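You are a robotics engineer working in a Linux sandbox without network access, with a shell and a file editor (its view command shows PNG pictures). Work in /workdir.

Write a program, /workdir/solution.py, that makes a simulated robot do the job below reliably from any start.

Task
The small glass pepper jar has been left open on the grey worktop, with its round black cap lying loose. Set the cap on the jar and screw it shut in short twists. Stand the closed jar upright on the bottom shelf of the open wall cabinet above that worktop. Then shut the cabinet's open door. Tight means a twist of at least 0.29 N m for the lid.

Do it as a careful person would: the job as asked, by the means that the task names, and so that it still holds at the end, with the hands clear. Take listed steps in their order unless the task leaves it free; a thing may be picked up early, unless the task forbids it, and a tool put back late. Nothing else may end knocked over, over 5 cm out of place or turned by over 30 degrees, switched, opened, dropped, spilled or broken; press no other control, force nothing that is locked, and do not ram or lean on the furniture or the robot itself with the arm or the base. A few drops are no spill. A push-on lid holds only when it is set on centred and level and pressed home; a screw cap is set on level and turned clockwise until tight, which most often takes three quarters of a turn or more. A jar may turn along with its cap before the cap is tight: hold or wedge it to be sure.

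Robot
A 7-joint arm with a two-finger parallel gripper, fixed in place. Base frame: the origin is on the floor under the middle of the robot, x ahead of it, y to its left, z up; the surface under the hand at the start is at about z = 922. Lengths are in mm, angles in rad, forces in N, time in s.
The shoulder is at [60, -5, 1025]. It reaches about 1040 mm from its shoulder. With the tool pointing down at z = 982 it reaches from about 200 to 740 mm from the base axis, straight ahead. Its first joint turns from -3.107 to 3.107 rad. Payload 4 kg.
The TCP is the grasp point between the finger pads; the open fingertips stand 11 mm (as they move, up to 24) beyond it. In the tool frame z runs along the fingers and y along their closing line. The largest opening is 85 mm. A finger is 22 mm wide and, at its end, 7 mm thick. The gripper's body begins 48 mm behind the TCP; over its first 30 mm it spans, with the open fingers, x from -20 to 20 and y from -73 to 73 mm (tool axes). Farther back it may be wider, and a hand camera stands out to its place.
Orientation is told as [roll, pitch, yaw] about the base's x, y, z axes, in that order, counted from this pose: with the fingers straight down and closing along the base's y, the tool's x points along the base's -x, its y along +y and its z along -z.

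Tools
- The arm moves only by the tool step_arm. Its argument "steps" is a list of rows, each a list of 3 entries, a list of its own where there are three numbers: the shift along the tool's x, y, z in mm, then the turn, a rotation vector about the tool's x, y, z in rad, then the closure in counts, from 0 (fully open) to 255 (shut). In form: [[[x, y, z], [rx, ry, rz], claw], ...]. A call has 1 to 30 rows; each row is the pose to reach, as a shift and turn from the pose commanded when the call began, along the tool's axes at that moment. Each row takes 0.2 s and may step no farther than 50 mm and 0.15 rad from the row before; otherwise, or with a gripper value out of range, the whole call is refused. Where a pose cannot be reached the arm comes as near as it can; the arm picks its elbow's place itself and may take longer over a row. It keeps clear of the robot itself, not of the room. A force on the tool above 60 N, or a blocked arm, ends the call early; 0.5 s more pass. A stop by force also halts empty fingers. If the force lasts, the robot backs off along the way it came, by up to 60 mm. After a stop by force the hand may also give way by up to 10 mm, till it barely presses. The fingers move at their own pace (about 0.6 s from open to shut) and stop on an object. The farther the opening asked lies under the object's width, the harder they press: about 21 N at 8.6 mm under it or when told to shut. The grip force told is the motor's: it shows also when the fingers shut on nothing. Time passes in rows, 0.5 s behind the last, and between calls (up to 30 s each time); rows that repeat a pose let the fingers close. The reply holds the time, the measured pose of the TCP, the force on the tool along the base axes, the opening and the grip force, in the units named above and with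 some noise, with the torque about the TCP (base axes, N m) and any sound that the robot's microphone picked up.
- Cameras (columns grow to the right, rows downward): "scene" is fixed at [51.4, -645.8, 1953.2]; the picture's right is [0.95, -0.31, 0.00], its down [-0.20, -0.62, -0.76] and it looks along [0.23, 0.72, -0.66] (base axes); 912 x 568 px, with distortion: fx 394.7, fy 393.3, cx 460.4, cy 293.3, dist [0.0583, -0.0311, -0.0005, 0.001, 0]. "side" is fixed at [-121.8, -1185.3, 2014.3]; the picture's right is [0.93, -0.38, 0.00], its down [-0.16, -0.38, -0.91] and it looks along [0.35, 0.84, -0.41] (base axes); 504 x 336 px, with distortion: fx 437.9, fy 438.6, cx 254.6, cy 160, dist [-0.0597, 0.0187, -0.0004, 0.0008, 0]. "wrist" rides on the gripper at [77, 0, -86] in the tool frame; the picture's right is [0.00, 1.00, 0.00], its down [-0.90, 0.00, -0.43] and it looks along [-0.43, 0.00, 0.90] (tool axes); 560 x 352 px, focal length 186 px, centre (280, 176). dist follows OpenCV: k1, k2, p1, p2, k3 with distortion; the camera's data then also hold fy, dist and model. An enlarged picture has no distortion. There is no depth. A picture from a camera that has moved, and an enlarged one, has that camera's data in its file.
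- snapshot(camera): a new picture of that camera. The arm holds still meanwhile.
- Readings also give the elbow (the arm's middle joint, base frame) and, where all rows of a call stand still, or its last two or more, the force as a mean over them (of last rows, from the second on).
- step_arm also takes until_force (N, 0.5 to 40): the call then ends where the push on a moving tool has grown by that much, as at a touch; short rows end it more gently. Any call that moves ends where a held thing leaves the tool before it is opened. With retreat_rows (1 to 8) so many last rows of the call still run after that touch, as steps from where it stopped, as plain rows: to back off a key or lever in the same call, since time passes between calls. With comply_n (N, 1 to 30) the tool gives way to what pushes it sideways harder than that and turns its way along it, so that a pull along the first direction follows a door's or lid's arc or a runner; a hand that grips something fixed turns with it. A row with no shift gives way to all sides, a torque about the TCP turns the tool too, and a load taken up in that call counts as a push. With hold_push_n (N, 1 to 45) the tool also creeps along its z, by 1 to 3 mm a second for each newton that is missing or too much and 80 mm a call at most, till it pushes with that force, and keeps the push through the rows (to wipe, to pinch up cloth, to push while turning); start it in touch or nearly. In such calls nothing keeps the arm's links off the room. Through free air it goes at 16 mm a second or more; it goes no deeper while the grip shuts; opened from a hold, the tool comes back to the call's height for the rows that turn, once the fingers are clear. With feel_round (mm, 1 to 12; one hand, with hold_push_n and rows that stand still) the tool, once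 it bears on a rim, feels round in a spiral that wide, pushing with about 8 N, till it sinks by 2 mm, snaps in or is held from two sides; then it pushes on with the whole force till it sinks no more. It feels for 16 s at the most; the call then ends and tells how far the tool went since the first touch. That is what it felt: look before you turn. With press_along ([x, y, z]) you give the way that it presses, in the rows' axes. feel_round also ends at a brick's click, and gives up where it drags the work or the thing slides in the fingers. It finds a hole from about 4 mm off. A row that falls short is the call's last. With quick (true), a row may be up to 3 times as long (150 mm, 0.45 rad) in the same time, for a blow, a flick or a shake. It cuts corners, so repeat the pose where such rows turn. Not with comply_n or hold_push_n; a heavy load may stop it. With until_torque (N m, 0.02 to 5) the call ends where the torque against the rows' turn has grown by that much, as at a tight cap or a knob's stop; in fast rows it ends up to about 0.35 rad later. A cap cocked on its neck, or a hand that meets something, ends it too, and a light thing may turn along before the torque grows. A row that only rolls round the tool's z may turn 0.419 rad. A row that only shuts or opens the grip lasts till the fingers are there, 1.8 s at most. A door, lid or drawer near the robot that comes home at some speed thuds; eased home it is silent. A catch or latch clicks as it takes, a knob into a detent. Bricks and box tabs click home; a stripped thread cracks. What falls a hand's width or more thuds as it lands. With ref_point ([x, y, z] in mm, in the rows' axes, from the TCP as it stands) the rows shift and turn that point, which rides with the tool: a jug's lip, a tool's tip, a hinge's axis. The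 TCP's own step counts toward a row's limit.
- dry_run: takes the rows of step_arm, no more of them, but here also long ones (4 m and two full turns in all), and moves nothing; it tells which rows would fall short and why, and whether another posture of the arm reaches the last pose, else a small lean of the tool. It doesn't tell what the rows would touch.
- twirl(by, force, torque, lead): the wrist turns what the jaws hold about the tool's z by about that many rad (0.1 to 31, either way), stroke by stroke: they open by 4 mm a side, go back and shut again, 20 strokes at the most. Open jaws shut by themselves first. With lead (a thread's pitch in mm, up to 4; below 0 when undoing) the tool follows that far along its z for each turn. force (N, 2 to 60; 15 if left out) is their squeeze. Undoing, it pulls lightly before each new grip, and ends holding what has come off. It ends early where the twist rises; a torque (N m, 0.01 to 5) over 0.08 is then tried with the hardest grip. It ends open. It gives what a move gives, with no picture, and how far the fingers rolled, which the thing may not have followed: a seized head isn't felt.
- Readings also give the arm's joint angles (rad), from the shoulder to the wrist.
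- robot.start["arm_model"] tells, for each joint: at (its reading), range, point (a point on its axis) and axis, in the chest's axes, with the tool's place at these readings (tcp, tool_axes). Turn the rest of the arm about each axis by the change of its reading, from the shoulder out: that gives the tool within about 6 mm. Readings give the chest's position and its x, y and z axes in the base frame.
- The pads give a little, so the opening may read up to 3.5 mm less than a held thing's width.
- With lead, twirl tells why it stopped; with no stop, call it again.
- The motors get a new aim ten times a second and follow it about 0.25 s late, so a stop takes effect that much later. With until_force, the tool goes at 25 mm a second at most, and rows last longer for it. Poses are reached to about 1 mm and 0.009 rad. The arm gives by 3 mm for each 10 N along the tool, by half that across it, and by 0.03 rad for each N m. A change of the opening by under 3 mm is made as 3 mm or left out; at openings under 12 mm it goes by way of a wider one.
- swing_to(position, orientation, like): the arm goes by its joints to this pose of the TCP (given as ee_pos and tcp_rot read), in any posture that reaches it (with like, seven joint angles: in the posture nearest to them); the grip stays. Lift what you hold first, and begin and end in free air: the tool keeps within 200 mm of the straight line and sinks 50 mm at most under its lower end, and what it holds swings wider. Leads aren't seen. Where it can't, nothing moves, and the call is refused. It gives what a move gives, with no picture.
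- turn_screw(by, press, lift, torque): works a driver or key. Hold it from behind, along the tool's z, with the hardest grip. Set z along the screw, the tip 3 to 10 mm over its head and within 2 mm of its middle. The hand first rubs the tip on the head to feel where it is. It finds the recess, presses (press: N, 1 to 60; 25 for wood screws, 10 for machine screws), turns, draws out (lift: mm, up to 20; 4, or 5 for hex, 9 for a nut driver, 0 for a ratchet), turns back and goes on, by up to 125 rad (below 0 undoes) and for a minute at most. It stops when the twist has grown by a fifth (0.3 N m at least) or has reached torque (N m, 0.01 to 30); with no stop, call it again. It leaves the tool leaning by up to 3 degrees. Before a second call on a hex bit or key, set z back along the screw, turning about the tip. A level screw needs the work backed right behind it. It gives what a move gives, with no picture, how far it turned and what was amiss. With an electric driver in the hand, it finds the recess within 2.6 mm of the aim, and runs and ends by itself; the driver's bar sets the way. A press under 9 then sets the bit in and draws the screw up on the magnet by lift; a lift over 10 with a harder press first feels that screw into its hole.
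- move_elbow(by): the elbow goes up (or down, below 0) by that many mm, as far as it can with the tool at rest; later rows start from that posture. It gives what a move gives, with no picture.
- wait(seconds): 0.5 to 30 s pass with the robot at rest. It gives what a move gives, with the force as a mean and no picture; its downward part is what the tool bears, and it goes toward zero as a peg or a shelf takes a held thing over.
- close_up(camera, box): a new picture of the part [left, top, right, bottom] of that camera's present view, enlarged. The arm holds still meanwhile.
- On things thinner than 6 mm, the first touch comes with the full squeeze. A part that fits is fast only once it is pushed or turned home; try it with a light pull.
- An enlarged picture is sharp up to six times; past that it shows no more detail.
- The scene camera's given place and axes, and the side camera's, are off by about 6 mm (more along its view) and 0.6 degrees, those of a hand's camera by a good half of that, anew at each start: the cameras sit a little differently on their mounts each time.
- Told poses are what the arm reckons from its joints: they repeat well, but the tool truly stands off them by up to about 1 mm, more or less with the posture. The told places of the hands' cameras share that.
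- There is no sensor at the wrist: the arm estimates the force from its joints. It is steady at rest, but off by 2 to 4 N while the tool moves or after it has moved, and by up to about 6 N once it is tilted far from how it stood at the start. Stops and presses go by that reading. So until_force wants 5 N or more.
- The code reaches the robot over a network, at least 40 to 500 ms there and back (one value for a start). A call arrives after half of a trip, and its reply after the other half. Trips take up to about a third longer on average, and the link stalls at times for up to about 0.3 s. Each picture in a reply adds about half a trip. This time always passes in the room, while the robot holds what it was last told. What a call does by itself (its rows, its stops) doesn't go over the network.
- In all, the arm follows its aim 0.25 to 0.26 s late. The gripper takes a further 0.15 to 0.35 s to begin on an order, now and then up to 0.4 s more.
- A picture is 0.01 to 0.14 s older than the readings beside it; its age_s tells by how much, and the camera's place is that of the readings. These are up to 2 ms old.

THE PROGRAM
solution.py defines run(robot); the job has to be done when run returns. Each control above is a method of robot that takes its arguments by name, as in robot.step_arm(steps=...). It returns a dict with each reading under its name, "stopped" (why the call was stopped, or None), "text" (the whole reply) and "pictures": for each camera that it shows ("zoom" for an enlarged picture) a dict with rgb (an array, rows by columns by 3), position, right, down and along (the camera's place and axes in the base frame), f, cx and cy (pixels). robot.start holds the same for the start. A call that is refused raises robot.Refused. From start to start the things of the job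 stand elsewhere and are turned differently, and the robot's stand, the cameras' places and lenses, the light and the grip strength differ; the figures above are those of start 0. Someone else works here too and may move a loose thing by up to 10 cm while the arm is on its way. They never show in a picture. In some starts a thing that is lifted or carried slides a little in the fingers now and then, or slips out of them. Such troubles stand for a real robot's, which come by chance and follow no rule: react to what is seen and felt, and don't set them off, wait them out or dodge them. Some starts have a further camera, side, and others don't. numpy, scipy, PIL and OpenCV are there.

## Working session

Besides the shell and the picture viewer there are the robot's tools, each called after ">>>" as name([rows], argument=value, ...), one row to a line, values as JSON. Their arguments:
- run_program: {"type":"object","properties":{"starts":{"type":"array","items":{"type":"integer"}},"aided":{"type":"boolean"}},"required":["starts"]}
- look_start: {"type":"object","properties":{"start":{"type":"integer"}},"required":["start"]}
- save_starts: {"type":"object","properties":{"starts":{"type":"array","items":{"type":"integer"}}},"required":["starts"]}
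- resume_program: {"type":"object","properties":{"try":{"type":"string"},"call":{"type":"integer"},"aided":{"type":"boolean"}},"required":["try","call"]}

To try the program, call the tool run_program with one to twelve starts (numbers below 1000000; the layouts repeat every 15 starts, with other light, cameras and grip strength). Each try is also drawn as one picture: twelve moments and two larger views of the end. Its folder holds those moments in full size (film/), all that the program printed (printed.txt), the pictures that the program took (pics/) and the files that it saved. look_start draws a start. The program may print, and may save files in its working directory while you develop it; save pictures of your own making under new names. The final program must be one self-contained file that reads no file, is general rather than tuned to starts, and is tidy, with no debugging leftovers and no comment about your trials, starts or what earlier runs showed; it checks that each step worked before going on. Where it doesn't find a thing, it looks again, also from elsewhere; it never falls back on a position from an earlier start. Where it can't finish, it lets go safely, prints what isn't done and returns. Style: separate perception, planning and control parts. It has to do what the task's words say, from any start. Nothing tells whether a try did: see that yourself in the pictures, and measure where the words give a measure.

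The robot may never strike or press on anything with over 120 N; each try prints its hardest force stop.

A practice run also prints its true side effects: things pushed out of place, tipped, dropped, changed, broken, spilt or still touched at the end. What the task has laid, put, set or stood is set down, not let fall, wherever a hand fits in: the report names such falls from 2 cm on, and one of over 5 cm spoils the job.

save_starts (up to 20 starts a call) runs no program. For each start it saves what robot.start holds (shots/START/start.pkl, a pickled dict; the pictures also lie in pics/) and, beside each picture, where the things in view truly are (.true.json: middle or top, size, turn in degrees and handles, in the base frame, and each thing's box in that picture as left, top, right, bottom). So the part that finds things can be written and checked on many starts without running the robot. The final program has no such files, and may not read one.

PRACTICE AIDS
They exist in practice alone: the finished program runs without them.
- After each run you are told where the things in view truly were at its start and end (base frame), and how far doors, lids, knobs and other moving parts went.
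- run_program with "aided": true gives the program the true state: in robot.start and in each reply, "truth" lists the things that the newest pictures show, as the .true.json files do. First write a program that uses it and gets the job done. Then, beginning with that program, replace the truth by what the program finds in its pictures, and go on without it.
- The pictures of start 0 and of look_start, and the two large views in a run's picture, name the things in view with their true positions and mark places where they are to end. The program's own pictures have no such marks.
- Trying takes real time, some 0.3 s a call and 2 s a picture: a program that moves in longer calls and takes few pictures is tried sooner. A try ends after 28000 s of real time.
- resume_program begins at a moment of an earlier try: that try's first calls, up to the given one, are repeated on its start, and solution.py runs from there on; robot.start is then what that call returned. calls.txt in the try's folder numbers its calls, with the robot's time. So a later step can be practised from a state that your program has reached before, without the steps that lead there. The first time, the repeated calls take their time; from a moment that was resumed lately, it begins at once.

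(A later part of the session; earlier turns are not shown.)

```bash
cd /workdir && ls && wc -l src/*.py && cat dev/mk.sh && cat dev/aid.py && cat src/p4_job.py
```

```text
dev
pics
runs
shots
solution.py
src
start0
work
  118 src/p0_common.py
   80 src/p1a_view.py
  101 src/p1b_kitchen.py
  134 src/p1c_things.py
  168 src/p1d_eyes.py
  423 src/p2_planning.py
  111 src/p3_control.py
  409 src/p4_job.py
 1544 total
cd /workdir
case $1 in
dev) cat src/p[0-9]*.py dev/aid.py $2 > solution.py;;
final) cat src/p[0-9]*.py | grep -v '^ *print("  ' > solution.py;;
esac
python3 -c "import solution"; date


# ---------------- development only
import json, traceback
np.set_printoptions(suppress=True,precision=2,linewidth=200)
class Spy:
    def __init__(s,robot):
        s._r=robot; s.start=robot.start; s.Refused=robot.Refused; s.n=0; s.truth={}; s.log=open('log.txt','w'); _LOG[:]=[s.log]; s.keep(robot.start)
    def keep(s,r):
        for t in r.get('truth',[]) or []: s.truth[t['name']]=t
    def __getattr__(s,name):
        def call(**k):
            import inspect
            who='/'.join([f.function for f in inspect.stack()[1:6] if f.function not in('step','through','run','<listcomp>','<module>')][:3][::-1])
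            s.n+=1
            try: r=getattr(s._r,name)(**k)
            except s.Refused as e:
                print(s.n,who,name,'REFUSED',e,'want',np.array(k.get('like',[])),file=s.log,flush=True); raise
            s.keep(r)
            if 'ee_pos' in r:
                extra=[x for x in r['text'].split('\n') if x.split(':')[0] not in ('clock','ee_pos','tcp_rot','ft_force','moment','gripper_width','grip_force','joint angles','elbow',"joints allow a turn about the tool's z of",'chest position','chest axes')]
                print(s.n,who,'t',r['clock'],'p',r['ee_pos'],'F',r['ft_force'],'M',r['moment'],'w',r['gripper_width'],r['grip_force'],'q',np.array(r['joint angles']),('want %s'%np.array(k['like'])) if 'like' in k else '',' '.join(extra)[:110],file=s.log,flush=True)
            else:
                T={t['name']:t for t in r.get('truth',[]) or []}
                print(s.n,who,name,k.get('camera'),*[(n,T[n]['centre'],T[n]['yaw'],T[n]['tilt']) for n in ('spice jar','lid') if n in T],T.get('near wall cabinet left door',{}).get('now',''),file=s.log,flush=True)
            return r
        return call
_print=print
def print(*a,**k):
    if 'file' in k or not str(a[0]).startswith('  '): _print(*a,**k)
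    if 'file' not in k and _LOG: _print('#',*a,file=_LOG[0],flush=True)
_LOG=[]
_run=run
def run(robot):
    try: _run(Spy(robot))
    except Exception: print(traceback.format_exc()[-700:])


TIGHT = 0.29
TORQUE_DRIFT = 0.05
HOLD_DOWN = 55.0
PALM_Z = WORKTOP_Z + CLOSED_HEIGHT - PALM_DEPTH


class Stage(IntEnum):
    """How far the job has come."""
    OPEN, CAPPED, SCREWED, TIGHTENED, AT_SHELF, SHELVED, DONE = range(7)


def index_of(chosen, options):
    return [option is chosen for option in options].index(True)


class Job:
    """The steps of the job. Each raises Trouble if it finds that it did not work."""

    def __init__(self, robot):
        self.hand, self.eyes, self.arm = Hand(robot), Eyes(robot), Kinematics(robot.start)
        self.kitchen = self.planner = None
        self.jar = self.cap = self.lying_yaw = None
        self.stage, self.tight, self.upset = Stage.OPEN, False, False
        self.way_back = []

    # ---- getting about

    def look(self):
        return self.eyes.look(self.hand.width)

    def radial(self, place):
        return bearing(place - self.arm.shoulder[:2])

    def swing_part(self, goal, halvings=2):
        """One straight swing of the joints. If it is refused: its halves, and at last rows."""
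        start = self.hand.posture
        try:
            self.hand.swing(goal, self.arm.pose(goal))
        except self.hand.robot.Refused:
            if halvings:
                self.swing_part((start + goal) / 2, halvings - 1)
                self.swing_part(goal, halvings - 1)
            else:
                self.hand.move(self.arm.pose(goal))

    def swing(self, goal):
        """Take the empty hand to a posture along a free route, anew if the arm strays from it."""
        for _ in range(5):
            start = self.hand.posture
            for posture in in_parts([start] + self.planner.route(start, goal)):
                self.swing_part(posture)
                if np.abs(self.hand.posture - posture).max() > 0.4:
                    break
            else:
                return
        raise Trouble("the arm does not keep to its route")

    def begin(self, options, things=(), doors=None):
        """Choose one of these lists of poses and go to its first pose."""
        poses, posture = self.planner.choose(options, self.hand.posture, things, doors)
        self.swing(self.planner.raise_elbow(posture[None], poses[0], things)[0][0])
        drop = self.arm.elbow_room(np.array([posture, self.hand.posture])) @ [1, -1]
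        if drop < -15:
            self.hand.move_elbow(drop)
        return poses

    def grasp(self, radius):
        self.hand.grip(SHUT)
        self.way_back = []
        if not self.hand.holds(radius):
            raise Trouble("the fingers have missed their hold")

    def carry(self, goal, radius, pace=30):
        """Move what is held, see that it is still there, and note the way back."""
        self.hand.move(goal, pace)
        if not self.hand.holds(radius):
            raise Trouble("what was held has slipped")
        self.way_back.append(goal)

    def withdraw(self):
        """Put back what is still held, let go, and back out to where the arm can swing."""
        hand = self.hand
        if hand.holds((CAP_RADIUS + JAR_RADIUS) / 2, leeway=5.0):
            while self.way_back:
                hand.move(self.way_back.pop(), 25)
            hand.set_down(hand.pose.pos[2] - WORKTOP_Z - 12)
        hand.grip(OPEN)
        for pose in way_out(self.kitchen, hand.pose) if self.kitchen else ():
            hand.move(pose, 25)
        self.upset = False

    # ---- finding things

    @property
    def jar_shape(self):
        return OPEN_JAR if self.stage == Stage.OPEN else CLOSED_JAR

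    def find_kitchen(self):
        """Find the worktop and the cabinet, if need be with the hand's camera turned."""
        hand, first = self.hand, self.hand.pose
        for spin in (0, 0.9, -0.9):
            hand.move(Pose(first.pos, turn(spin * UP) @ first.rot))
            self.kitchen = self.eyes.find_kitchen(self.look(), self.arm.joints(hand.posture))
            if self.kitchen:
                self.planner = Planner(self.arm, self.kitchen)
                return
        raise Trouble("the worktop and the cabinet were not found")

    def survey(self):
        """Find the jar and the loose cap, from one viewpoint after another."""
        jar = cap = None
        for y, dip in SURVEYS:
            poses = self.begin([[survey_pose(self.kitchen, y + aside, dip) for aside in (0, step)]
                                for step in (130, -130)])
            view = self.look()
            self.eyes.refine_kitchen(view)
            if self.stage == Stage.OPEN:
                self.eyes.refine_door(self.arm.joints(self.hand.posture))
                seen = self.eyes.spot(view, OPEN_JAR)
            else:
                self.hand.move(poses[1])
                seen, self.lying_yaw = self.eyes.spot_closed_jar([view, self.look()])
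            jar = jar if seen is None else seen
            if cap is None and self.stage < Stage.SCREWED and self.lying_yaw is None:
                cap = self.eyes.spot(view, CAP, jar=jar)
                if cap is not None:
                    self.stage = Stage.OPEN
                elif seen is not None and self.eyes.cap_on_jar(view, jar):
                    self.stage = Stage.CAPPED
            print("  survey", jar, cap, self.kitchen.origin, self.kitchen.yaw, self.stage)
            if jar is not None and (cap is not None or self.stage != Stage.OPEN):
                self.jar, self.cap = jar, cap
                return
        raise Trouble("the jar was not found" if jar is None else "the cap was not found")

    def follow_jar(self):
        """Look at the jar again for its exact place."""
        before, self.jar = self.jar, self.eyes.locate_jar(self.look(), self.jar_shape, self.jar)
        if np.linalg.norm(self.jar - before) > 25:
            raise Trouble("the jar has moved")

    # ---- the jar on the worktop

    def take_jar(self, approach):
        """Close in on the standing jar, looking before each move, and grip it by its side."""
        hand = self.hand
        seen = self.eyes.spot(self.look(), self.jar_shape, self.jar)
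        if seen is not None and np.linalg.norm(seen - self.jar) > 25:
            raise Trouble("the jar has moved")
        hand.move(approach[1])
        self.follow_jar()
        hand.move(Pose(at_height(self.jar, approach[2].pos[2]), approach[2].rot), 20)
        self.grasp(JAR_RADIUS)

    def leave_jar(self, depth, retreat):
        """Stand the held jar on the worktop and take the hand away."""
        self.hand.set_down(depth)
        self.jar = self.hand.pose.pos[:2]
        for pose in retreat:
            self.hand.move(pose, 25)

    def bring_jar(self):
        """Move the jar, just over the worktop, to where the arm can work on it from above."""
        things = [] if self.cap is None else [(self.cap, CAP_RADIUS, CAP_HEIGHT)]
        spots = work_spots(self.planner, self.jar, self.cap)
        poses = self.begin(carry_options(self.planner, self.jar, spots), things)
        self.take_jar(poses[:3])
        self.carry(shifted(self.hand.pose, 7 * UP), JAR_RADIUS, 5)
        self.carry(shifted(poses[3], 7 * UP), JAR_RADIUS, 20)
        self.leave_jar(25, poses[4:])

    def stand_jar_up(self):
        """Take the closed jar that has fallen over, and stand it on the worktop."""
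        dips = (0.25, 0.12, 0.0)
        options = [lying_approach(self.jar, self.lying_yaw, dip) for dip in dips]
        dip = dips[index_of(self.begin(options), options)]
        jar, yaw = self.eyes.locate_lying_jar(self.look(), self.jar)
        if np.linalg.norm(jar - self.jar) > 25 or np.cos(yaw - self.lying_yaw) < 0.9:
            raise Trouble("the jar has moved")
        _, grip, lifted = lying_approach(jar, yaw, dip)
        self.hand.move(shifted(grip, 50 * UP))
        self.hand.move(grip, 15)
        self.grasp(JAR_RADIUS)
        self.carry(lifted, JAR_RADIUS)
        poses = self.begin(standing_options(self.planner, work_spots(self.planner, jar, None), dip))
        self.way_back = []
        self.carry(poses[1], JAR_RADIUS)
        self.leave_jar(45, poses[3:])
        self.jar = self.lying_yaw = None

    # ---- the cap

    def take_cap(self):
        """Look at the cap from several sides on the way down to it, and grip it."""
        hand = self.hand
        top, grip = WORKTOP_Z + CAP_HEIGHT, WORKTOP_Z + CAP_IN_HAND[2]
        options = [[top_down(self.cap, z, self.radial(self.cap) + aside)
                    for z in (top + HOVER + 30, grip)] for aside in (0, 0.7, -0.7, 1.4, -1.4)]
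        poses = self.begin(options, [(self.jar, JAR_RADIUS, JAR_HEIGHT)])
        azimuth, views = bearing(poses[0].rot[:, 0]), []
        calibration = [] if self.eyes.calibrated else [(HOVER, 1.5), (HOVER, -1.5)]
        for height, aside in [(HOVER + 30, 0), *calibration, (45, 0)]:
            hand.move(top_down(self.cap, top + height, azimuth + aside))
            before, self.cap = self.cap, self.eyes.locate_cap(self.look(), self.cap, self.jar, views)
            if np.linalg.norm(self.cap - before) > 20:
                raise Trouble("the cap has moved")
        hand.claw = WIDE_OF_CAP
        hand.settle(top_down(self.cap, grip, azimuth))
        self.grasp(CAP_RADIUS)

    def set_cap_on(self):
        """Carry the cap over the neck, see how it has slid in the fingers, and hook it on."""
        hand = self.hand
        as_taken = self.eyes.cap_in_hand(self.look(), hand.pose)
        self.carry(Pose(at_height(self.cap, RIM_Z + 65), hand.pose.rot), CAP_RADIUS)
        for _ in range(4):
            azimuth = self.radial(self.jar) + 0.5
            over = top_down(self.jar - 10 * heading(azimuth)[:2], RIM_Z + HOVER, azimuth)
            self.carry(over, CAP_RADIUS)
            view = self.look()
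            slide = (self.eyes.cap_in_hand(view, hand.pose) - as_taken) * [1, 0, 1]
            mouth = CAP_IN_HAND + slide * (np.linalg.norm(slide) > 2.5)
            before, self.jar = self.jar, self.eyes.locate_jar(view, OPEN_JAR, self.jar)
            if np.linalg.norm(self.jar - before) > 15:
                if working_room(self.planner, self.jar[None], self.cap)[0] < -15:
                    raise Trouble("the jar has moved")
                continue
            poses = hooking_poses(self.jar, azimuth, mouth)
            hand.settle(poses[0])
            touched = hand.through(poses[1:], until_force=10) or hand.feel(-20 * UP, pace=2)
            print("  hook", touched, hand.pose.pos[2], mouth)
            if touched and hand.holds(CAP_RADIUS) and hand.pose.pos[2] - mouth[2] < RIM_Z - 7:
                self.stage, self.cap, self.way_back = Stage.CAPPED, None, []
                return
            hand.move(shifted(hand.pose, 25 * UP), 10)
        raise Trouble("the cap does not sit on the neck")

    def spin_cap_down(self):
        """Short twists with the fingers, with a light push, till the jar turns along."""
        hand = self.hand
        if hand.claw != SHUT:
            azimuth = self.radial(self.jar) + 0.55
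            self.begin([[top_down(self.jar, z, azimuth) for z in (RIM_Z + HOVER, RIM_Z)]])
            self.follow_jar()
        azimuth = self.radial(self.jar) + 0.55
        for _ in range(5):
            if hand.claw != SHUT:
                hand.claw = WIDE_OF_CAP
                hand.settle(top_down(self.jar, WORKTOP_Z + CLOSED_HEIGHT + 7, azimuth))
                self.grasp(CAP_RADIUS)
            twist = [(np.zeros(3), [0, 0, 0.14 * k]) for k in range(1, 9)]
            hand.step([STILL] * 2 + twist, hold_push_n=10)
            hand.grip(WIDE_OF_CAP)
        hand.claw, self.stage = OPEN, Stage.SCREWED
        hand.move(top_down(self.jar, RIM_Z + HOVER, azimuth))

    def palm_twist(self, spin, count):
        """Turn the hand in small steps, level and with a steady push straight down."""
        hand = self.hand
        for _ in range(count):
            rot = hand.pose.rot
            shift = 0.06 * rot.T @ at_height(hand.force, 0)
            shift[2] += np.clip(0.3 * (HOLD_DOWN - hand.force[2]), -3, 3.5)
            hand.step([(shift, 0.7 * rot.T @ np.cross(rot[:, 2], -UP) + [0, 0, spin])])

    def press_palm(self, azimuth):
        """Lay the palm on the cap and press the jar to the worktop, so that it is held there."""
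        hand = self.hand
        hand.move(top_down(self.jar, RIM_Z + HOVER, azimuth))
        self.follow_jar()
        hand.move(top_down(self.jar, PALM_Z + 25, azimuth), 25)
        hand.settle(top_down(self.jar, PALM_Z + 7, azimuth))
        touched = hand.feel(-14 * UP)
        self.palm_twist(0, 9 * touched)
        print("  palm at", hand.pose.pos[2], hand.force)
        if not touched or abs(hand.pose.pos[2] - PALM_Z) > 6:
            self.stage = Stage.CAPPED
            raise Trouble("the cap is not down on the jar")

    def lift_palm(self):
        hand = self.hand
        hand.step([([0, 0, -9.0 * k], np.zeros(3)) for k in range(1, 7)])
        hand.move(Pose(at_height(self.jar, RIM_Z + HOVER), hand.pose.rot))

    def tighten_cap(self):
        """Twist with the palm till the jar slips, then see that the cap bears the asked twist."""
        azimuth = self.radial(self.jar) + 0.5
        self.begin([[top_down(self.jar, z, azimuth) for z in (RIM_Z + HOVER, PALM_Z)]])
        for _ in range(4):
            self.press_palm(azimuth)
            self.palm_twist(0.08, 11)
            self.lift_palm()
            self.press_palm(azimuth)
            self.tight = self.hand.step([(np.zeros(3), [0, 0, 0.015 * k]) for k in range(1, 13)],
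                                        until_torque=TIGHT + TORQUE_DRIFT)
            print("  proof", self.tight, np.degrees(azimuth - bearing(self.hand.pose.rot[:, 0])))
            self.lift_palm()
            if self.tight:
                break
        self.stage = Stage.TIGHTENED

    # ---- the cabinet

    def shelve_jar(self):
        hand = self.hand
        poses = self.begin(shelving_options(self.planner, self.jar))
        self.take_jar(poses[:3])
        lifted, before, over, _ = poses[3:]
        self.carry(lifted, JAR_RADIUS)
        self.carry(before, JAR_RADIUS)
        print("  at shelf", self.look() is None)
        self.stage = Stage.AT_SHELF
        self.carry(over, JAR_RADIUS)
        hand.set_down(45)
        hand.move(shifted(hand.pose, -90 * heading(self.kitchen.yaw)), 25)
        if self.eyes.jar_on_shelf(self.look()):
            self.stage = Stage.SHELVED
        self.withdraw()

    def look_on_shelf(self):
        """See whether the jar stands on the shelf. If not, it is sought on the worktop again."""
        for dip in (0.2, 0.0):
            self.begin([shelf_poses(self.kitchen, dip)[:1]])
            if self.eyes.jar_on_shelf(self.look()):
                self.stage = Stage.SHELVED
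                return
        self.stage = Stage.TIGHTENED
        raise Trouble("the jar does not stand on the shelf")

    def shut_door(self):
        """Push the door round with the shut fingers, and press it home till its catch clicks."""
        hand, kitchen = self.hand, self.kitchen
        self.planner.worktop_empty = True
        self.eyes.refine_door(self.arm.joints(hand.posture))
        angles = list(np.linspace(kitchen.door, 0, 10))
        reaches = (390, 340, 290)
        options = [door_path(kitchen, angles, reach) for reach in reaches]
        hand.grip(SHUT)
        poses = self.begin(options, doors=angles[:1] * 2 + angles)
        reach = reaches[index_of(poses, options)]
        clicks = hand.clicks
        hand.move(poses[1], 30)
        hand.move(door_pose(kitchen, angles[0], 20, reach), 15)
        for part in np.split(np.linspace(kitchen.door, 0.06, 72), 3):
            hand.through([door_pose(kitchen, angle, 0, reach) for angle in part])
            kitchen.door = part[-1]
        for force in (10, 20, 40):
            touched = hand.feel(45 * heading(kitchen.yaw), force, 2)
            ajar = (poses[-1].pos - hand.pose.pos) @ heading(kitchen.yaw)
            print("  door", touched, ajar, hand.clicks)
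            if touched and hand.clicks > clicks:
                break
        hand.move(door_pose(kitchen, 0, 90, reach))
        seen_shut = self.eyes.door_is_shut(self.look())
        if not touched or not (hand.clicks > clicks or (seen_shut and ajar < 10)):
            raise Trouble("the door is not shut")
        self.stage = Stage.DONE

    # ---- the order of things

    def next_step(self):
        """Do what comes next, going by what is done so far."""
        if self.upset:
            self.withdraw()
        elif self.kitchen is None:
            self.find_kitchen()
        elif self.stage == Stage.SHELVED:
            self.shut_door()
        elif self.stage == Stage.AT_SHELF:
            self.look_on_shelf()
        elif self.jar is None:
            self.survey()
        elif self.lying_yaw is not None:
            self.stand_jar_up()
        elif working_room(self.planner, self.jar[None], self.cap)[0] < -15 * (self.cap is None):
            self.bring_jar()
        elif self.stage == Stage.TIGHTENED:
            self.shelve_jar()
        elif self.stage == Stage.SCREWED:
            self.tighten_cap()
        elif self.stage == Stage.CAPPED:
            self.spin_cap_down()
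        else:
            self.take_cap()
            self.set_cap_on()

    def undone(self):
        """What is left of the job, in words."""
        parts = [(self.stage >= Stage.CAPPED, "the cap is not on the jar"),
                 (self.tight, f"the cap has not been felt to bear {TIGHT} N m"),
                 (self.stage >= Stage.SHELVED, "the jar is not on the shelf"),
                 (self.stage == Stage.DONE, "the door is not shut")]
        return [words for done, words in parts if not done]


def run(robot):
    job, troubles = Job(robot), 0
    for _ in range(80):
        if job.stage == Stage.DONE or (troubles >= 10 and not job.upset) or troubles >= 14:
            break
        try:
            job.next_step()
        except (Trouble, robot.Refused) as trouble:
            print("Trouble:", trouble)
            job.upset, job.jar, troubles = True, None, troubles + 1
    undone = job.undone()
    print("Not done: " + "; ".join(undone) + "." if undone else "The job is done.")
```

```bash
cd /workdir && cat src/p0_common.py src/p3_control.py
```

```text
"""Cap the pepper jar, stand it in the wall cabinet and shut the cabinet's door.

The file has four parts: geometry, perception, planning and control. Lengths are in mm, angles
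in rad. The furniture is described in a kitchen frame (origin under the hinge of the open door,
x into the cabinet, y to the left); where that frame lies, and where the jar and the cap are,
is found in the pictures.
"""
from collections import namedtuple
from enum import IntEnum
from functools import cached_property

import cv2
import numpy as np
from scipy import ndimage, optimize
from scipy.sparse import csr_matrix
from scipy.sparse.csgraph import dijkstra
from scipy.spatial.distance import cdist
from scipy.spatial.transform import Rotation

# ======================================================================================
# Geometry
# ======================================================================================

WORKTOP_Z = 922.0
WORKTOP_FRONT, WORKTOP_BACK, WORKTOP_LEFT, WORKTOP_RIGHT = -345.0, 290.0, 8.0, -1175.0
CABINET_Z, SHELF_Z = 1368.0, 1382.0
SHELF_PLACE = np.array([100.0, -290.0, SHELF_Z])
DOOR_WIDTH, DOOR_THICKNESS, DOOR_TOP = 554.0, 18.0, 2128.0

JAR_RADIUS, JAR_HEIGHT = 21.5, 100.0
CAP_RADIUS, CAP_HEIGHT = 19.5, 18.0
CLOSED_HEIGHT = 104.0
PALM_DEPTH = 49.0
CAP_IN_HAND = np.array([0.0, 0.0, 24.0])

UP = np.array([0.0, 0.0, 1.0])
TOOL_AT_ZERO = np.diag([-1.0, 1.0, -1.0])

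Pose = namedtuple("Pose", "pos rot")


class Trouble(Exception):
    """A step did not work."""


def turn(vector):
    return Rotation.from_rotvec(vector).as_matrix()


def turn_between(rot_a, rot_b):
    """Rotation vector from one orientation to another, in the axes of the first."""
    return Rotation.from_matrix(rot_a.T @ rot_b).as_rotvec()


def heading(angle):
    return np.array([np.cos(angle), np.sin(angle), 0.0])


def bearing(vector):
    return float(np.arctan2(vector[1], vector[0]))


def at_height(place, z):
    return np.array([place[0], place[1], z], float)


def tool_rot(azimuth, dip):
    """Fingers toward the azimuth and dipped below level, closing sideways, camera on top."""
    ahead = heading(azimuth)
    z = np.cos(dip) * ahead - np.sin(dip) * UP
    x = np.sin(dip) * ahead + np.cos(dip) * UP
    return np.column_stack([x, np.cross(z, x), z])


def top_down(place, z, azimuth):
    return Pose(at_height(place, z), tool_rot(azimuth, np.pi / 2))


def shifted(pose, shift):
    return Pose(pose.pos + shift, pose.rot)


def between(start, goal, share):
    return Pose(start.pos + share * (goal.pos - start.pos),
                start.rot @ turn(share * turn_between(start.rot, goal.rot)))


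def straight_line(start, goal, step, angle_step):
    """Evenly spaced poses after the start, up to the goal."""
    shift, spin = goal.pos - start.pos, turn_between(start.rot, goal.rot)
    count = int(max(np.linalg.norm(shift) / step, np.linalg.norm(spin) / angle_step)) + 1
    return [between(start, goal, k / count) for k in range(1, count + 1)]


class Kitchen:
    """Where the kitchen frame lies in the base frame, and how far the door stands open."""

    def __init__(self, x, y, yaw, door=np.pi / 2):
        self.door = door
        self.place(x, y, yaw)

    def place(self, x, y, yaw):
        self.origin, self.yaw, self.rot = np.array([x, y, 0.0]), yaw, turn(yaw * UP)

    def to_base(self, points):
        return np.asarray(points, float) @ self.rot.T + self.origin

    def from_base(self, points):
        return (np.asarray(points, float) - self.origin) @ self.rot


def door_points(angle, points):
    """Kitchen coordinates of points given as (from the hinge, out of the outer face, z)."""
    along = [-np.sin(angle), -np.cos(angle), 0.0]
    out = [-np.cos(angle), np.sin(angle), 0.0]
    return np.asarray(points, float) @ np.array([along, out, UP])


# ======================================================================================
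# Control
# ======================================================================================

OPEN, WIDE_OF_CAP, SHUT = 0, 75, 255
TOUCH = 6.0
STILL = (np.zeros(3), np.zeros(3))


class Hand:
    """The robot's controls, in terms of poses in the base frame."""

    def __init__(self, robot):
        self.robot, self.reading, self.claw = robot, robot.start, OPEN
        self.aim, self.clicks = self.pose, 0

    @property
    def pose(self):
        rot = Rotation.from_euler("xyz", self.reading["tcp_rot"]).as_matrix() @ TOOL_AT_ZERO
        return Pose(np.array(self.reading["ee_pos"], float), rot)

    @property
    def posture(self):
        return np.array(self.reading["joint angles"], float)

    @property
    def width(self):
        return self.reading["gripper_width"]

    @property
    def force(self):
        return np.array(self.reading["ft_force"], float)

    def step(self, rows, **options):
        """Run rows of (shift, turn) in the tool's axes. Tells whether an asked stop came."""
        steps = [[list(map(float, shift)), list(map(float, spin)), self.claw] for shift, spin in rows]
        self.reading = self.robot.step_arm(steps=steps, **options)
        why = self.reading["stopped"]
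        self.clicks += "click" in self.reading["text"]
        shift, spin = rows[-1]
        aim = Pose(self.aim.pos + self.aim.rot @ shift, self.aim.rot @ turn(spin))
        trust = 1.0 if why or np.linalg.norm(self.pose.pos - aim.pos) > 2.5 else 0.2
        self.aim = between(aim, self.pose, trust)
        if why and "asked" not in why:
            raise Trouble(why)
        return bool(why)

    def through(self, poses, **options):
        here = self.aim
        return self.step([(here.rot.T @ (pose.pos - here.pos), turn_between(here.rot, pose.rot))
                          for pose in poses], **options)

    def move(self, goal, pace=45.0):
        """Go straight to a pose, starting and ending gently. The pace is in mm a row."""
        here = self.aim
        shift, spin = goal.pos - here.pos, turn_between(here.rot, goal.rot)
        count = int(1.5 * max(np.linalg.norm(shift) / pace, np.linalg.norm(spin) / 0.14)) + 1
        share = np.arange(1, count + 1) / count
        poses = [between(here, goal, k ** 2 * (3 - 2 * k)) for k in share]
        for first in range(0, count, 30):
            self.through(poses[first:first + 30])

    def settle(self, goal):
        """Go to a pose and correct what is left of the error."""
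        self.move(goal)
        for _ in range(3):
            if (np.linalg.norm(self.aim.pos - goal.pos) < 0.3
                    and np.linalg.norm(turn_between(self.aim.rot, goal.rot)) < 0.005):
                break
            self.move(goal)

    def feel(self, shift, force=TOUCH, pace=3.0):
        """Go slowly by a shift until something is touched. Tells whether it was."""
        here = self.aim
        pace = max(pace, np.linalg.norm(shift) / 29)
        return self.through(straight_line(here, shifted(here, shift), pace, 1), until_force=force)

    def set_down(self, depth):
        """Lower what is held, by this much at most, till it bears twice at one height. Let go."""
        lowest, touches = self.pose.pos[2] - depth, [np.inf]
        while len(touches) < 3 or touches[-2] - touches[-1] > 2:
            if not self.feel((lowest - self.pose.pos[2]) * UP, pace=2):
                raise Trouble("what is held found nothing to stand on")
            touches.append(self.pose.pos[2])
        self.grip(OPEN)

    def grip(self, claw):
        self.claw = claw
        self.step([STILL] * 2)

    def holds(self, radius, leeway=3.0):
        """Whether the fingers are shut on a thing of this radius."""
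        def fits():
            return self.claw == SHUT and abs(self.width - (2 * radius - 0.5)) < leeway

        if fits() and self.reading["grip_force"] < 8:
            self.step([STILL])
        return fits()

    def swing(self, posture, pose):
        angles = Rotation.from_matrix(pose.rot @ TOOL_AT_ZERO).as_euler("xyz")
        self.reading = self.robot.swing_to(position=pose.pos.tolist(), orientation=angles.tolist(),
                                           like=posture.tolist())
        self.aim = between(pose, self.pose, 0.3)
        if self.reading["stopped"] or np.linalg.norm(self.pose.pos - pose.pos) > 15:
            raise Trouble(self.reading["stopped"] or "a swing fell short")

    def move_elbow(self, by):
        self.reading = self.robot.move_elbow(by=float(by))
        if self.reading["stopped"]:
            raise Trouble(self.reading["stopped"])
```

```bash
cd /workdir && cat src/p1a_view.py src/p1b_kitchen.py src/p1c_things.py
```

```text
# ======================================================================================
# Perception
# ======================================================================================

class View:
    """A picture with its camera. A mount is the camera's shift and turn in its own axes.

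    For the wrist camera, the gripper's opening tells what part of the picture the hand hides.
    """

    def __init__(self, picture, opening=None):
        self.opening = opening
        self.rgb = np.ascontiguousarray(picture["rgb"], np.uint8)
        self.told_position = np.array(picture["position"], float)
        axes = np.array([picture[name] for name in ("right", "down", "along")], float).T
        self.told_axes = Rotation.from_matrix(axes).as_matrix()
        self.focal = np.array([picture["f"], picture.get("fy", picture["f"])], float)
        self.centre = np.array([picture["cx"], picture["cy"]], float) - 0.5
        self.distortion = picture.get("dist")
        self.size = np.array(self.rgb.shape[1::-1])
        self.remount(np.zeros(6))

    def remount(self, mount):
        self.position = self.told_position + self.told_axes @ mount[:3]
        self.axes = self.told_axes @ turn(mount[3:])
        return self

    def project(self, points):
        """Pixels of points, pixels to a mm there, and which points are in the picture."""
        local = (points - self.position) @ self.axes
        depth = np.maximum(local[..., 2], 1.0)
        flat = local[..., :2] / depth[..., None]
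        seen = local[..., 2] > 20
        if self.distortion is not None:
            seen &= (np.abs(flat) < 0.65 * self.size / self.focal).all(-1)
            square = np.minimum((flat ** 2).sum(-1, keepdims=True), 4)
            flat = flat * (1 + self.distortion[0] * square + self.distortion[1] * square ** 2)
        if self.opening is not None:
            aside, down = np.abs(flat[..., 0]), flat[..., 1]
            past_fingers = down < 0.1 + 0.45 * np.maximum(aside - 0.6, 0)
            if self.opening > 55:
                seen &= past_fingers | ((aside < self.opening / 250) & (down < 0.6))
            else:
                seen &= past_fingers & ((down < 0) | (aside > 0.3))
        pixels = flat * self.focal + self.centre
        seen &= ((pixels > 2) & (pixels < self.size - 3)).all(-1)
        return pixels, self.focal[0] / depth, seen

    def at(self, image, pixels, *layer):
        """The values of an image of this view at the nearest pixels."""
        column, row = np.moveaxis(np.clip(pixels + 0.5, 0, self.size - 1).astype(int), -1, 0)
        return image[(*layer, row, column)]

    @cached_property
    def slopes(self):
        """Change of the colours' logarithms per pixel, to the right and downward."""
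        tone = cv2.GaussianBlur(np.log(self.rgb.astype(np.float32) + 25), (0, 0), 1.0)
        return [cv2.Sobel(tone, cv2.CV_32F, dx, 1 - dx) / 8 for dx in (1, 0)]

    @cached_property
    def edge_distances(self):
        """For twelve directions, each pixel's distance from an edge that runs so; then any."""
        right, down = self.slopes
        strongest = np.argmax(np.hypot(right, down), axis=2)[..., None]
        right, down = (np.take_along_axis(slope, strongest, 2)[..., 0] for slope in (right, down))
        level = max(4 * np.percentile(np.hypot(right, down), 25), 0.009)
        edges = cv2.Canny(*((1e4 * slope).astype(np.int16) for slope in (right, down)),
                          1e4 * level, 1.8e4 * level, L2gradient=True) > 0
        direction = np.arctan2(right, -down)
        masks = [edges & (np.abs(np.sin(direction - k * np.pi / 12)) < 0.25) for k in range(12)]
        return np.array([cv2.distanceTransform(np.uint8(~mask), cv2.DIST_L2, 5)
                         for mask in masks + [edges]])

    def edge_match(self, lines, tolerance):
        """For points along lines: 1 on an edge that runs their way, 0 a tolerance (mm) away."""
        pixels, scale, seen = self.project(lines)
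        way = np.gradient(pixels, axis=-2)
        layer = np.rint(np.arctan2(way[..., 1], way[..., 0]) * 12 / np.pi).astype(int) % 12
        distance = self.at(self.edge_distances, pixels, layer)
        return np.maximum(1 - distance / (1 + tolerance * scale), 0), seen


def lines(ends, count):
    ends = np.array(ends, float)
    return np.linspace(ends[:, 0], ends[:, 1], count, axis=1)


# Straight edges in the kitchen frame, and lines across the worktop that are free of edges.
WORKTOP_EDGES = lines([[(WORKTOP_FRONT, 0, WORKTOP_Z), (WORKTOP_FRONT, -300, WORKTOP_Z)],
                       [(WORKTOP_FRONT, -300, WORKTOP_Z), (WORKTOP_FRONT, -800, WORKTOP_Z)],
                       [(-335, WORKTOP_LEFT, WORKTOP_Z), (-100, WORKTOP_LEFT, WORKTOP_Z)],
                       [(-80, WORKTOP_LEFT, WORKTOP_Z), (260, WORKTOP_LEFT, WORKTOP_Z)]], 10)
ROOM_EDGES = lines([[(305, 0, WORKTOP_Z), (305, -1000, WORKTOP_Z)],
                    [(322, 0, 1022), (322, -1000, 1022)],
                    [(10, -10, CABINET_Z), (10, -10, 1900)],
                    [(0, -556, CABINET_Z), (0, -556, 1900)],
                    [(0, -556, CABINET_Z), (0, -1110, CABINET_Z)],
                    [(22, -30, SHELF_Z), (22, -500, SHELF_Z)],
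                    [(25, -30, 1650), (25, -500, 1650)],
                    [(-30, -590, 1445), (-30, -590, 1535)]], 10)
WORKTOP_INSIDE = lines([[(-315, -22, WORKTOP_Z), (-315, -700, WORKTOP_Z)],
                        [(-315, -22, WORKTOP_Z), (0, -22, WORKTOP_Z)]], 10)


def placed(points, places):
    """Points of the kitchen frame in the base frame, for each place (x, y, yaw) of that frame."""
    rots = turn(np.outer(places[:, 2], UP))
    origins = np.c_[places[:, :2], np.zeros(len(places))]
    return np.einsum("nij,lpj->nlpi", rots, points) + origins[:, None, None]


def kitchen_scores(views, places, tolerance):
    """How well the furniture's edges fit the pictures, for each place of the kitchen frame."""
    scores = np.zeros(len(places))
    for first in range(0, len(places), 4000):
        some, score = places[first:first + 4000], scores[first:first + 4000]
        edges = placed(np.vstack([WORKTOP_EDGES, ROOM_EDGES]), some)
        inside = placed(WORKTOP_INSIDE, some)
        for view in views:
            if view.opening is not None:
                match, seen = view.edge_match(edges[:, :len(WORKTOP_EDGES)], tolerance)
                score += 2 * ((match - 0.15) * seen).sum((1, 2))
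                pixels, scale, seen = view.project(inside)
                score -= ((view.at(view.edge_distances[-1], pixels) < 12 * scale) & seen).sum((1, 2))
            else:
                match, seen = view.edge_match(edges, max(tolerance, 25))
                score += ((match - 0.3) * seen).sum((1, 2))
    return scores


def refine_kitchen(views, place):
    """The best place of the kitchen frame near a given one, and its score."""
    steps = np.mgrid[-3:4, -3:4, -3:4].reshape(3, -1).T
    pivot = np.array([[[-200.0, -300.0, 0.0]]])
    for step, tolerance in ((8, 18), (3, 8), (1, 5)):
        places = place + steps * [step, step, step / 700]
        middle = placed(pivot, places * [0, 0, 1])[:, 0, 0, :2]
        places[:, :2] -= middle - middle.mean(0)
        scores = kitchen_scores(views, places, tolerance)
        place = places[np.argmax(scores)]
    return place, scores.max()


def search_kitchen(views):
    """The place of the kitchen frame, among all that have the robot stand before the worktop."""
    stands = np.mgrid[-1000:-500:25, -900:200:25, -1.6:1.6:0.05].reshape(3, -1).T
    origins = -(turn(np.outer(stands[:, 2], UP)) @ (stands * [1, 1, 0])[..., None])[..., 0]
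    places = np.c_[origins[:, :2], stands[:, 2]]
    scores, found = kitchen_scores(views, places, 40), []
    for _ in range(6):
        best = np.argmax(scores)
        found.append(refine_kitchen(views, places[best]))
        scores[(np.abs(places - places[best]) < [45, 45, 0.12]).all(1)] = -np.inf
    return max(found, key=lambda pair: pair[1])


def behind_arm(view, points, joints):
    """Which points lie in the picture where the arm does, given the places of its joints."""
    mask = np.zeros(view.rgb.shape[:2], np.uint8)
    pixels, scale, _ = view.project(joints)
    cv2.polylines(mask, [np.int32(pixels)], False, 1, int(min(140 * scale.max(), 200)))
    return view.at(mask, view.project(points)[0]) > 0


def door_angle(views, kitchen, joints):
    """How far the door stands open, by the slope of its lower edge.

    Where the arm hides that edge, or the door is nearly shut, the angle known so far is kept.
    """
    angles = np.radians(np.arange(30, 106))
    scores = -100 * np.minimum(np.abs(angles - kitchen.door), 0.1)
    for view in views:
        for i, angle in enumerate(angles):
            outside = kitchen.from_base(view.position) @ door_points(angle, [0, 1, 0]) > 0
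            edge = np.linspace((15, 0, CABINET_Z), (DOOR_WIDTH, 0, CABINET_Z), 60)
            edge[:, 1] = 0 if outside else -DOOR_THICKNESS
            edges = kitchen.to_base(door_points(angle, edge))
            edges = edges + np.arange(-30, 31, 1.5)[:, None, None] * UP
            match, seen = view.edge_match(edges, 2.5)
            scores[i] += ((match - 0.15) * (seen & ~behind_arm(view, edges, joints))).sum(1).max()
    return angles[np.argmax(scores)] if scores.max() > 15 else kitchen.door


def solid(*rings):
    """Points on a convex solid of revolution, given by rings of (radius, height)."""
    round_ = np.linspace(0, 2 * np.pi, 90, endpoint=False)
    return np.vstack([np.c_[r * np.cos(round_), r * np.sin(round_), np.full(90, z)] for r, z in rings])


CAP = [solid((19.5, 0), (19.5, 16), (19.1, 17.2), (18, 18))]
JAR_BODY = solid((19, 0), (21.5, 3), (21.5, 72), (19, 79))
OPEN_JAR = [JAR_BODY, solid((17, 82), (17, 100))]
CLOSED_JAR = [JAR_BODY, CAP[0] + (CLOSED_HEIGHT - CAP_HEIGHT) * UP]


def lying_jar(yaw):
    """The closed jar on its side, around its middle, with its cap toward the yaw."""
    rot = turn(np.pi / 2 * np.cross(UP, heading(yaw)))
    return [(part - CLOSED_HEIGHT / 2 * UP) @ rot.T + JAR_RADIUS * UP for part in CLOSED_JAR]


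def outline(view, shape, place, spacing):
    """Points of a shape that lie on its outline in a view, and the outward normals there."""
    hulls, points, normals = [], [], []
    for part in shape:
        pixels, scale, _ = view.project(part + place)
        loop = cv2.convexHull(np.float32(pixels), returnPoints=False)[:, 0]
        loop = np.r_[loop, loop[0]]
        sides = np.diff(pixels[loop], axis=0)
        run = np.r_[0, np.cumsum(np.linalg.norm(sides, axis=1))]
        marks = np.arange(0, run[-1], max(spacing * scale.mean(), run[-1] / 200))
        points.append(np.column_stack([np.interp(marks, run, column) for column in part[loop].T]))
        side = sides[np.searchsorted(run, marks, "right") - 1]
        normals.append(side[:, ::-1] * [1, -1] / np.linalg.norm(side, axis=1, keepdims=True))
        hulls.append(np.float32(pixels[loop]))
    owners = np.concatenate([np.full(len(some), k) for k, some in enumerate(points)])
    points, normals = np.vstack(points), np.vstack(normals)
    outside = [all(k == owner or cv2.pointPolygonTest(hull, tuple(pixel), False) < 0
                   for k, hull in enumerate(hulls))
               for owner, pixel in zip(owners, view.project(points + place)[0])]
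    return points[outside], normals[outside]


def outermost_edges(view, pixels, normals, reach):
    """The outermost crisp edge within reach of each pixel along its normal, and if there is one."""
    offsets = np.arange(np.ceil(reach) + 1, -np.ceil(reach) - 1.1, -0.5)
    columns, rows = np.float32(pixels.T[..., None] + normals.T[..., None] * offsets)
    right, down = (cv2.remap(slope, columns, rows, cv2.INTER_LINEAR) for slope in view.slopes)
    slope = np.abs((right * normals[:, :1, None] + down * normals[:, 1:, None]).mean(2))
    before, middle, after = slope[:, :-2], slope[:, 1:-1], slope[:, 2:]
    peaks = (middle > before) & (middle >= after) & (middle > np.maximum(0.3 * middle.max(1, keepdims=True), 0.03))
    first = np.arange(len(pixels)), np.argmax(peaks, axis=1)
    bend = np.minimum(before[first] - 2 * middle[first] + after[first], -1e-9)
    offset = offsets[1:-1][first[1]] - 0.25 * np.clip((before[first] - after[first]) / bend, -1, 1)
    return pixels + offset[:, None] * normals, peaks.any(1)


MOUNT_SPREAD = np.array([3.0, 3.0, 6.0, 0.006, 0.006, 0.006])


def fit_outline(views, shape, place, mount, spread, keep=None):
    """Fit a shape's outline to close views. Gives its place, the mount and the share that fits.

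    The spread tells how far place (three numbers) and mount (six) may be off; 0 holds one fixed.
    keep picks the points of the outline that can be seen.
    """
    guess, change = np.r_[place, mount], np.zeros(9)
    for reach in (6.0, 3.0, 1.5, 1.0):
        state, marks, count = guess + change * spread, [], 0
        for view in views:
            points, normals = outline(view.remount(state[3:]), shape, state[:3], 1.2)
            pixels, scale, seen = view.project(points + state[:3])
            if keep is not None:
                seen &= keep(points)
            edges, found = outermost_edges(view, pixels, normals, reach * scale.mean())
            found &= seen
            marks.append((view, points[found], normals[found] / scale[found, None], edges[found]))
            count += seen.sum()

        def misfit(change):
            state = guess + change * spread
            gaps = [((view.remount(state[3:]).project(points + state[:3])[0] - edges) * normals).sum(1)
                    for view, points, normals, edges in marks]
            return np.concatenate(gaps)

        def robust_misfit(change):
            gaps, soft = misfit(change), reach / 5
            return np.r_[np.sign(gaps) * soft * np.sqrt(np.log1p((gaps / soft) ** 2)), 0.5 * change]

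        change = optimize.least_squares(robust_misfit, change).x
    state = guess + change * spread
    return state[:3], state[3:], (np.abs(misfit(change)) < 0.6).sum() / max(count, 1)


def outline_scores(view, shape, places, keep=None):
    """For each place, what share of a shape's outline shows as a crisp edge if it stands there."""
    scores = np.zeros(len(places))
    right, down = (slope.mean(2) for slope in view.slopes)
    cells = np.unique(np.round(places / 50), axis=0, return_inverse=True)[1].ravel()
    for cell in np.unique(cells[view.project(places)[2] | view.project(places + shape[-1].mean(0))[2]]):
        some = cells == cell
        points, normals = outline(view, shape, places[some].mean(0), 4.0)
        if keep is not None:
            points, normals = points[keep(points)], normals[keep(points)]
        pixels, _, seen = view.project(points + places[some, None])
        across = view.at(right, pixels) * normals[:, 0] + view.at(down, pixels) * normals[:, 1]
        along = view.at(down, pixels) * normals[:, 0] - view.at(right, pixels) * normals[:, 1]
        edge = across / 0.09 if len(shape) == 1 else np.abs(across) / 0.04
        edge = np.clip(edge, 0, 1) * np.abs(across) ** 2 / (across ** 2 + 2 * along ** 2 + 1e-9)
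        scores[some] = (edge * seen).sum(1) / np.maximum(seen.sum(1), 0.75 * len(points))
    return scores


def best_lying_jar(views, places, yaws):
    """The middle, yaw and score of the lying jar that fits best, with its cap at one of the places."""
    for view in views:
        grey = view.rgb.mean(2)
        pixels, _, seen = view.project(places + JAR_RADIUS * UP)
        level = np.percentile(view.at(grey, pixels[seen]), 75) if seen.any() else 0
        places = places[seen & (view.at(ndimage.minimum_filter(grey, 3), pixels) < 0.5 * level)]
    best = None, None, 0.0
    for yaw in yaws if len(places) else ():
        middles = places - (CLOSED_HEIGHT - CAP_HEIGHT) / 2 * heading(yaw)
        scores = np.mean([outline_scores(view, lying_jar(yaw), middles) for view in views], axis=0)
        if scores.max() > best[2]:
            best = middles[np.argmax(scores)], yaw, scores.max()
    return best


def behind_jar(view, points, jar):
    """Which points are hidden by the jar, or lie in it."""
    heights = np.linspace(0, CLOSED_HEIGHT, 9) + WORKTOP_Z
    share = (heights[:, None] - view.position[2]) / (points[:, 2] - view.position[2])
    passing = view.position[:2] + share[..., None] * (points[:, :2] - view.position[:2])
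    return (np.linalg.norm(passing - jar, axis=-1) < JAR_RADIUS).any(0)
```

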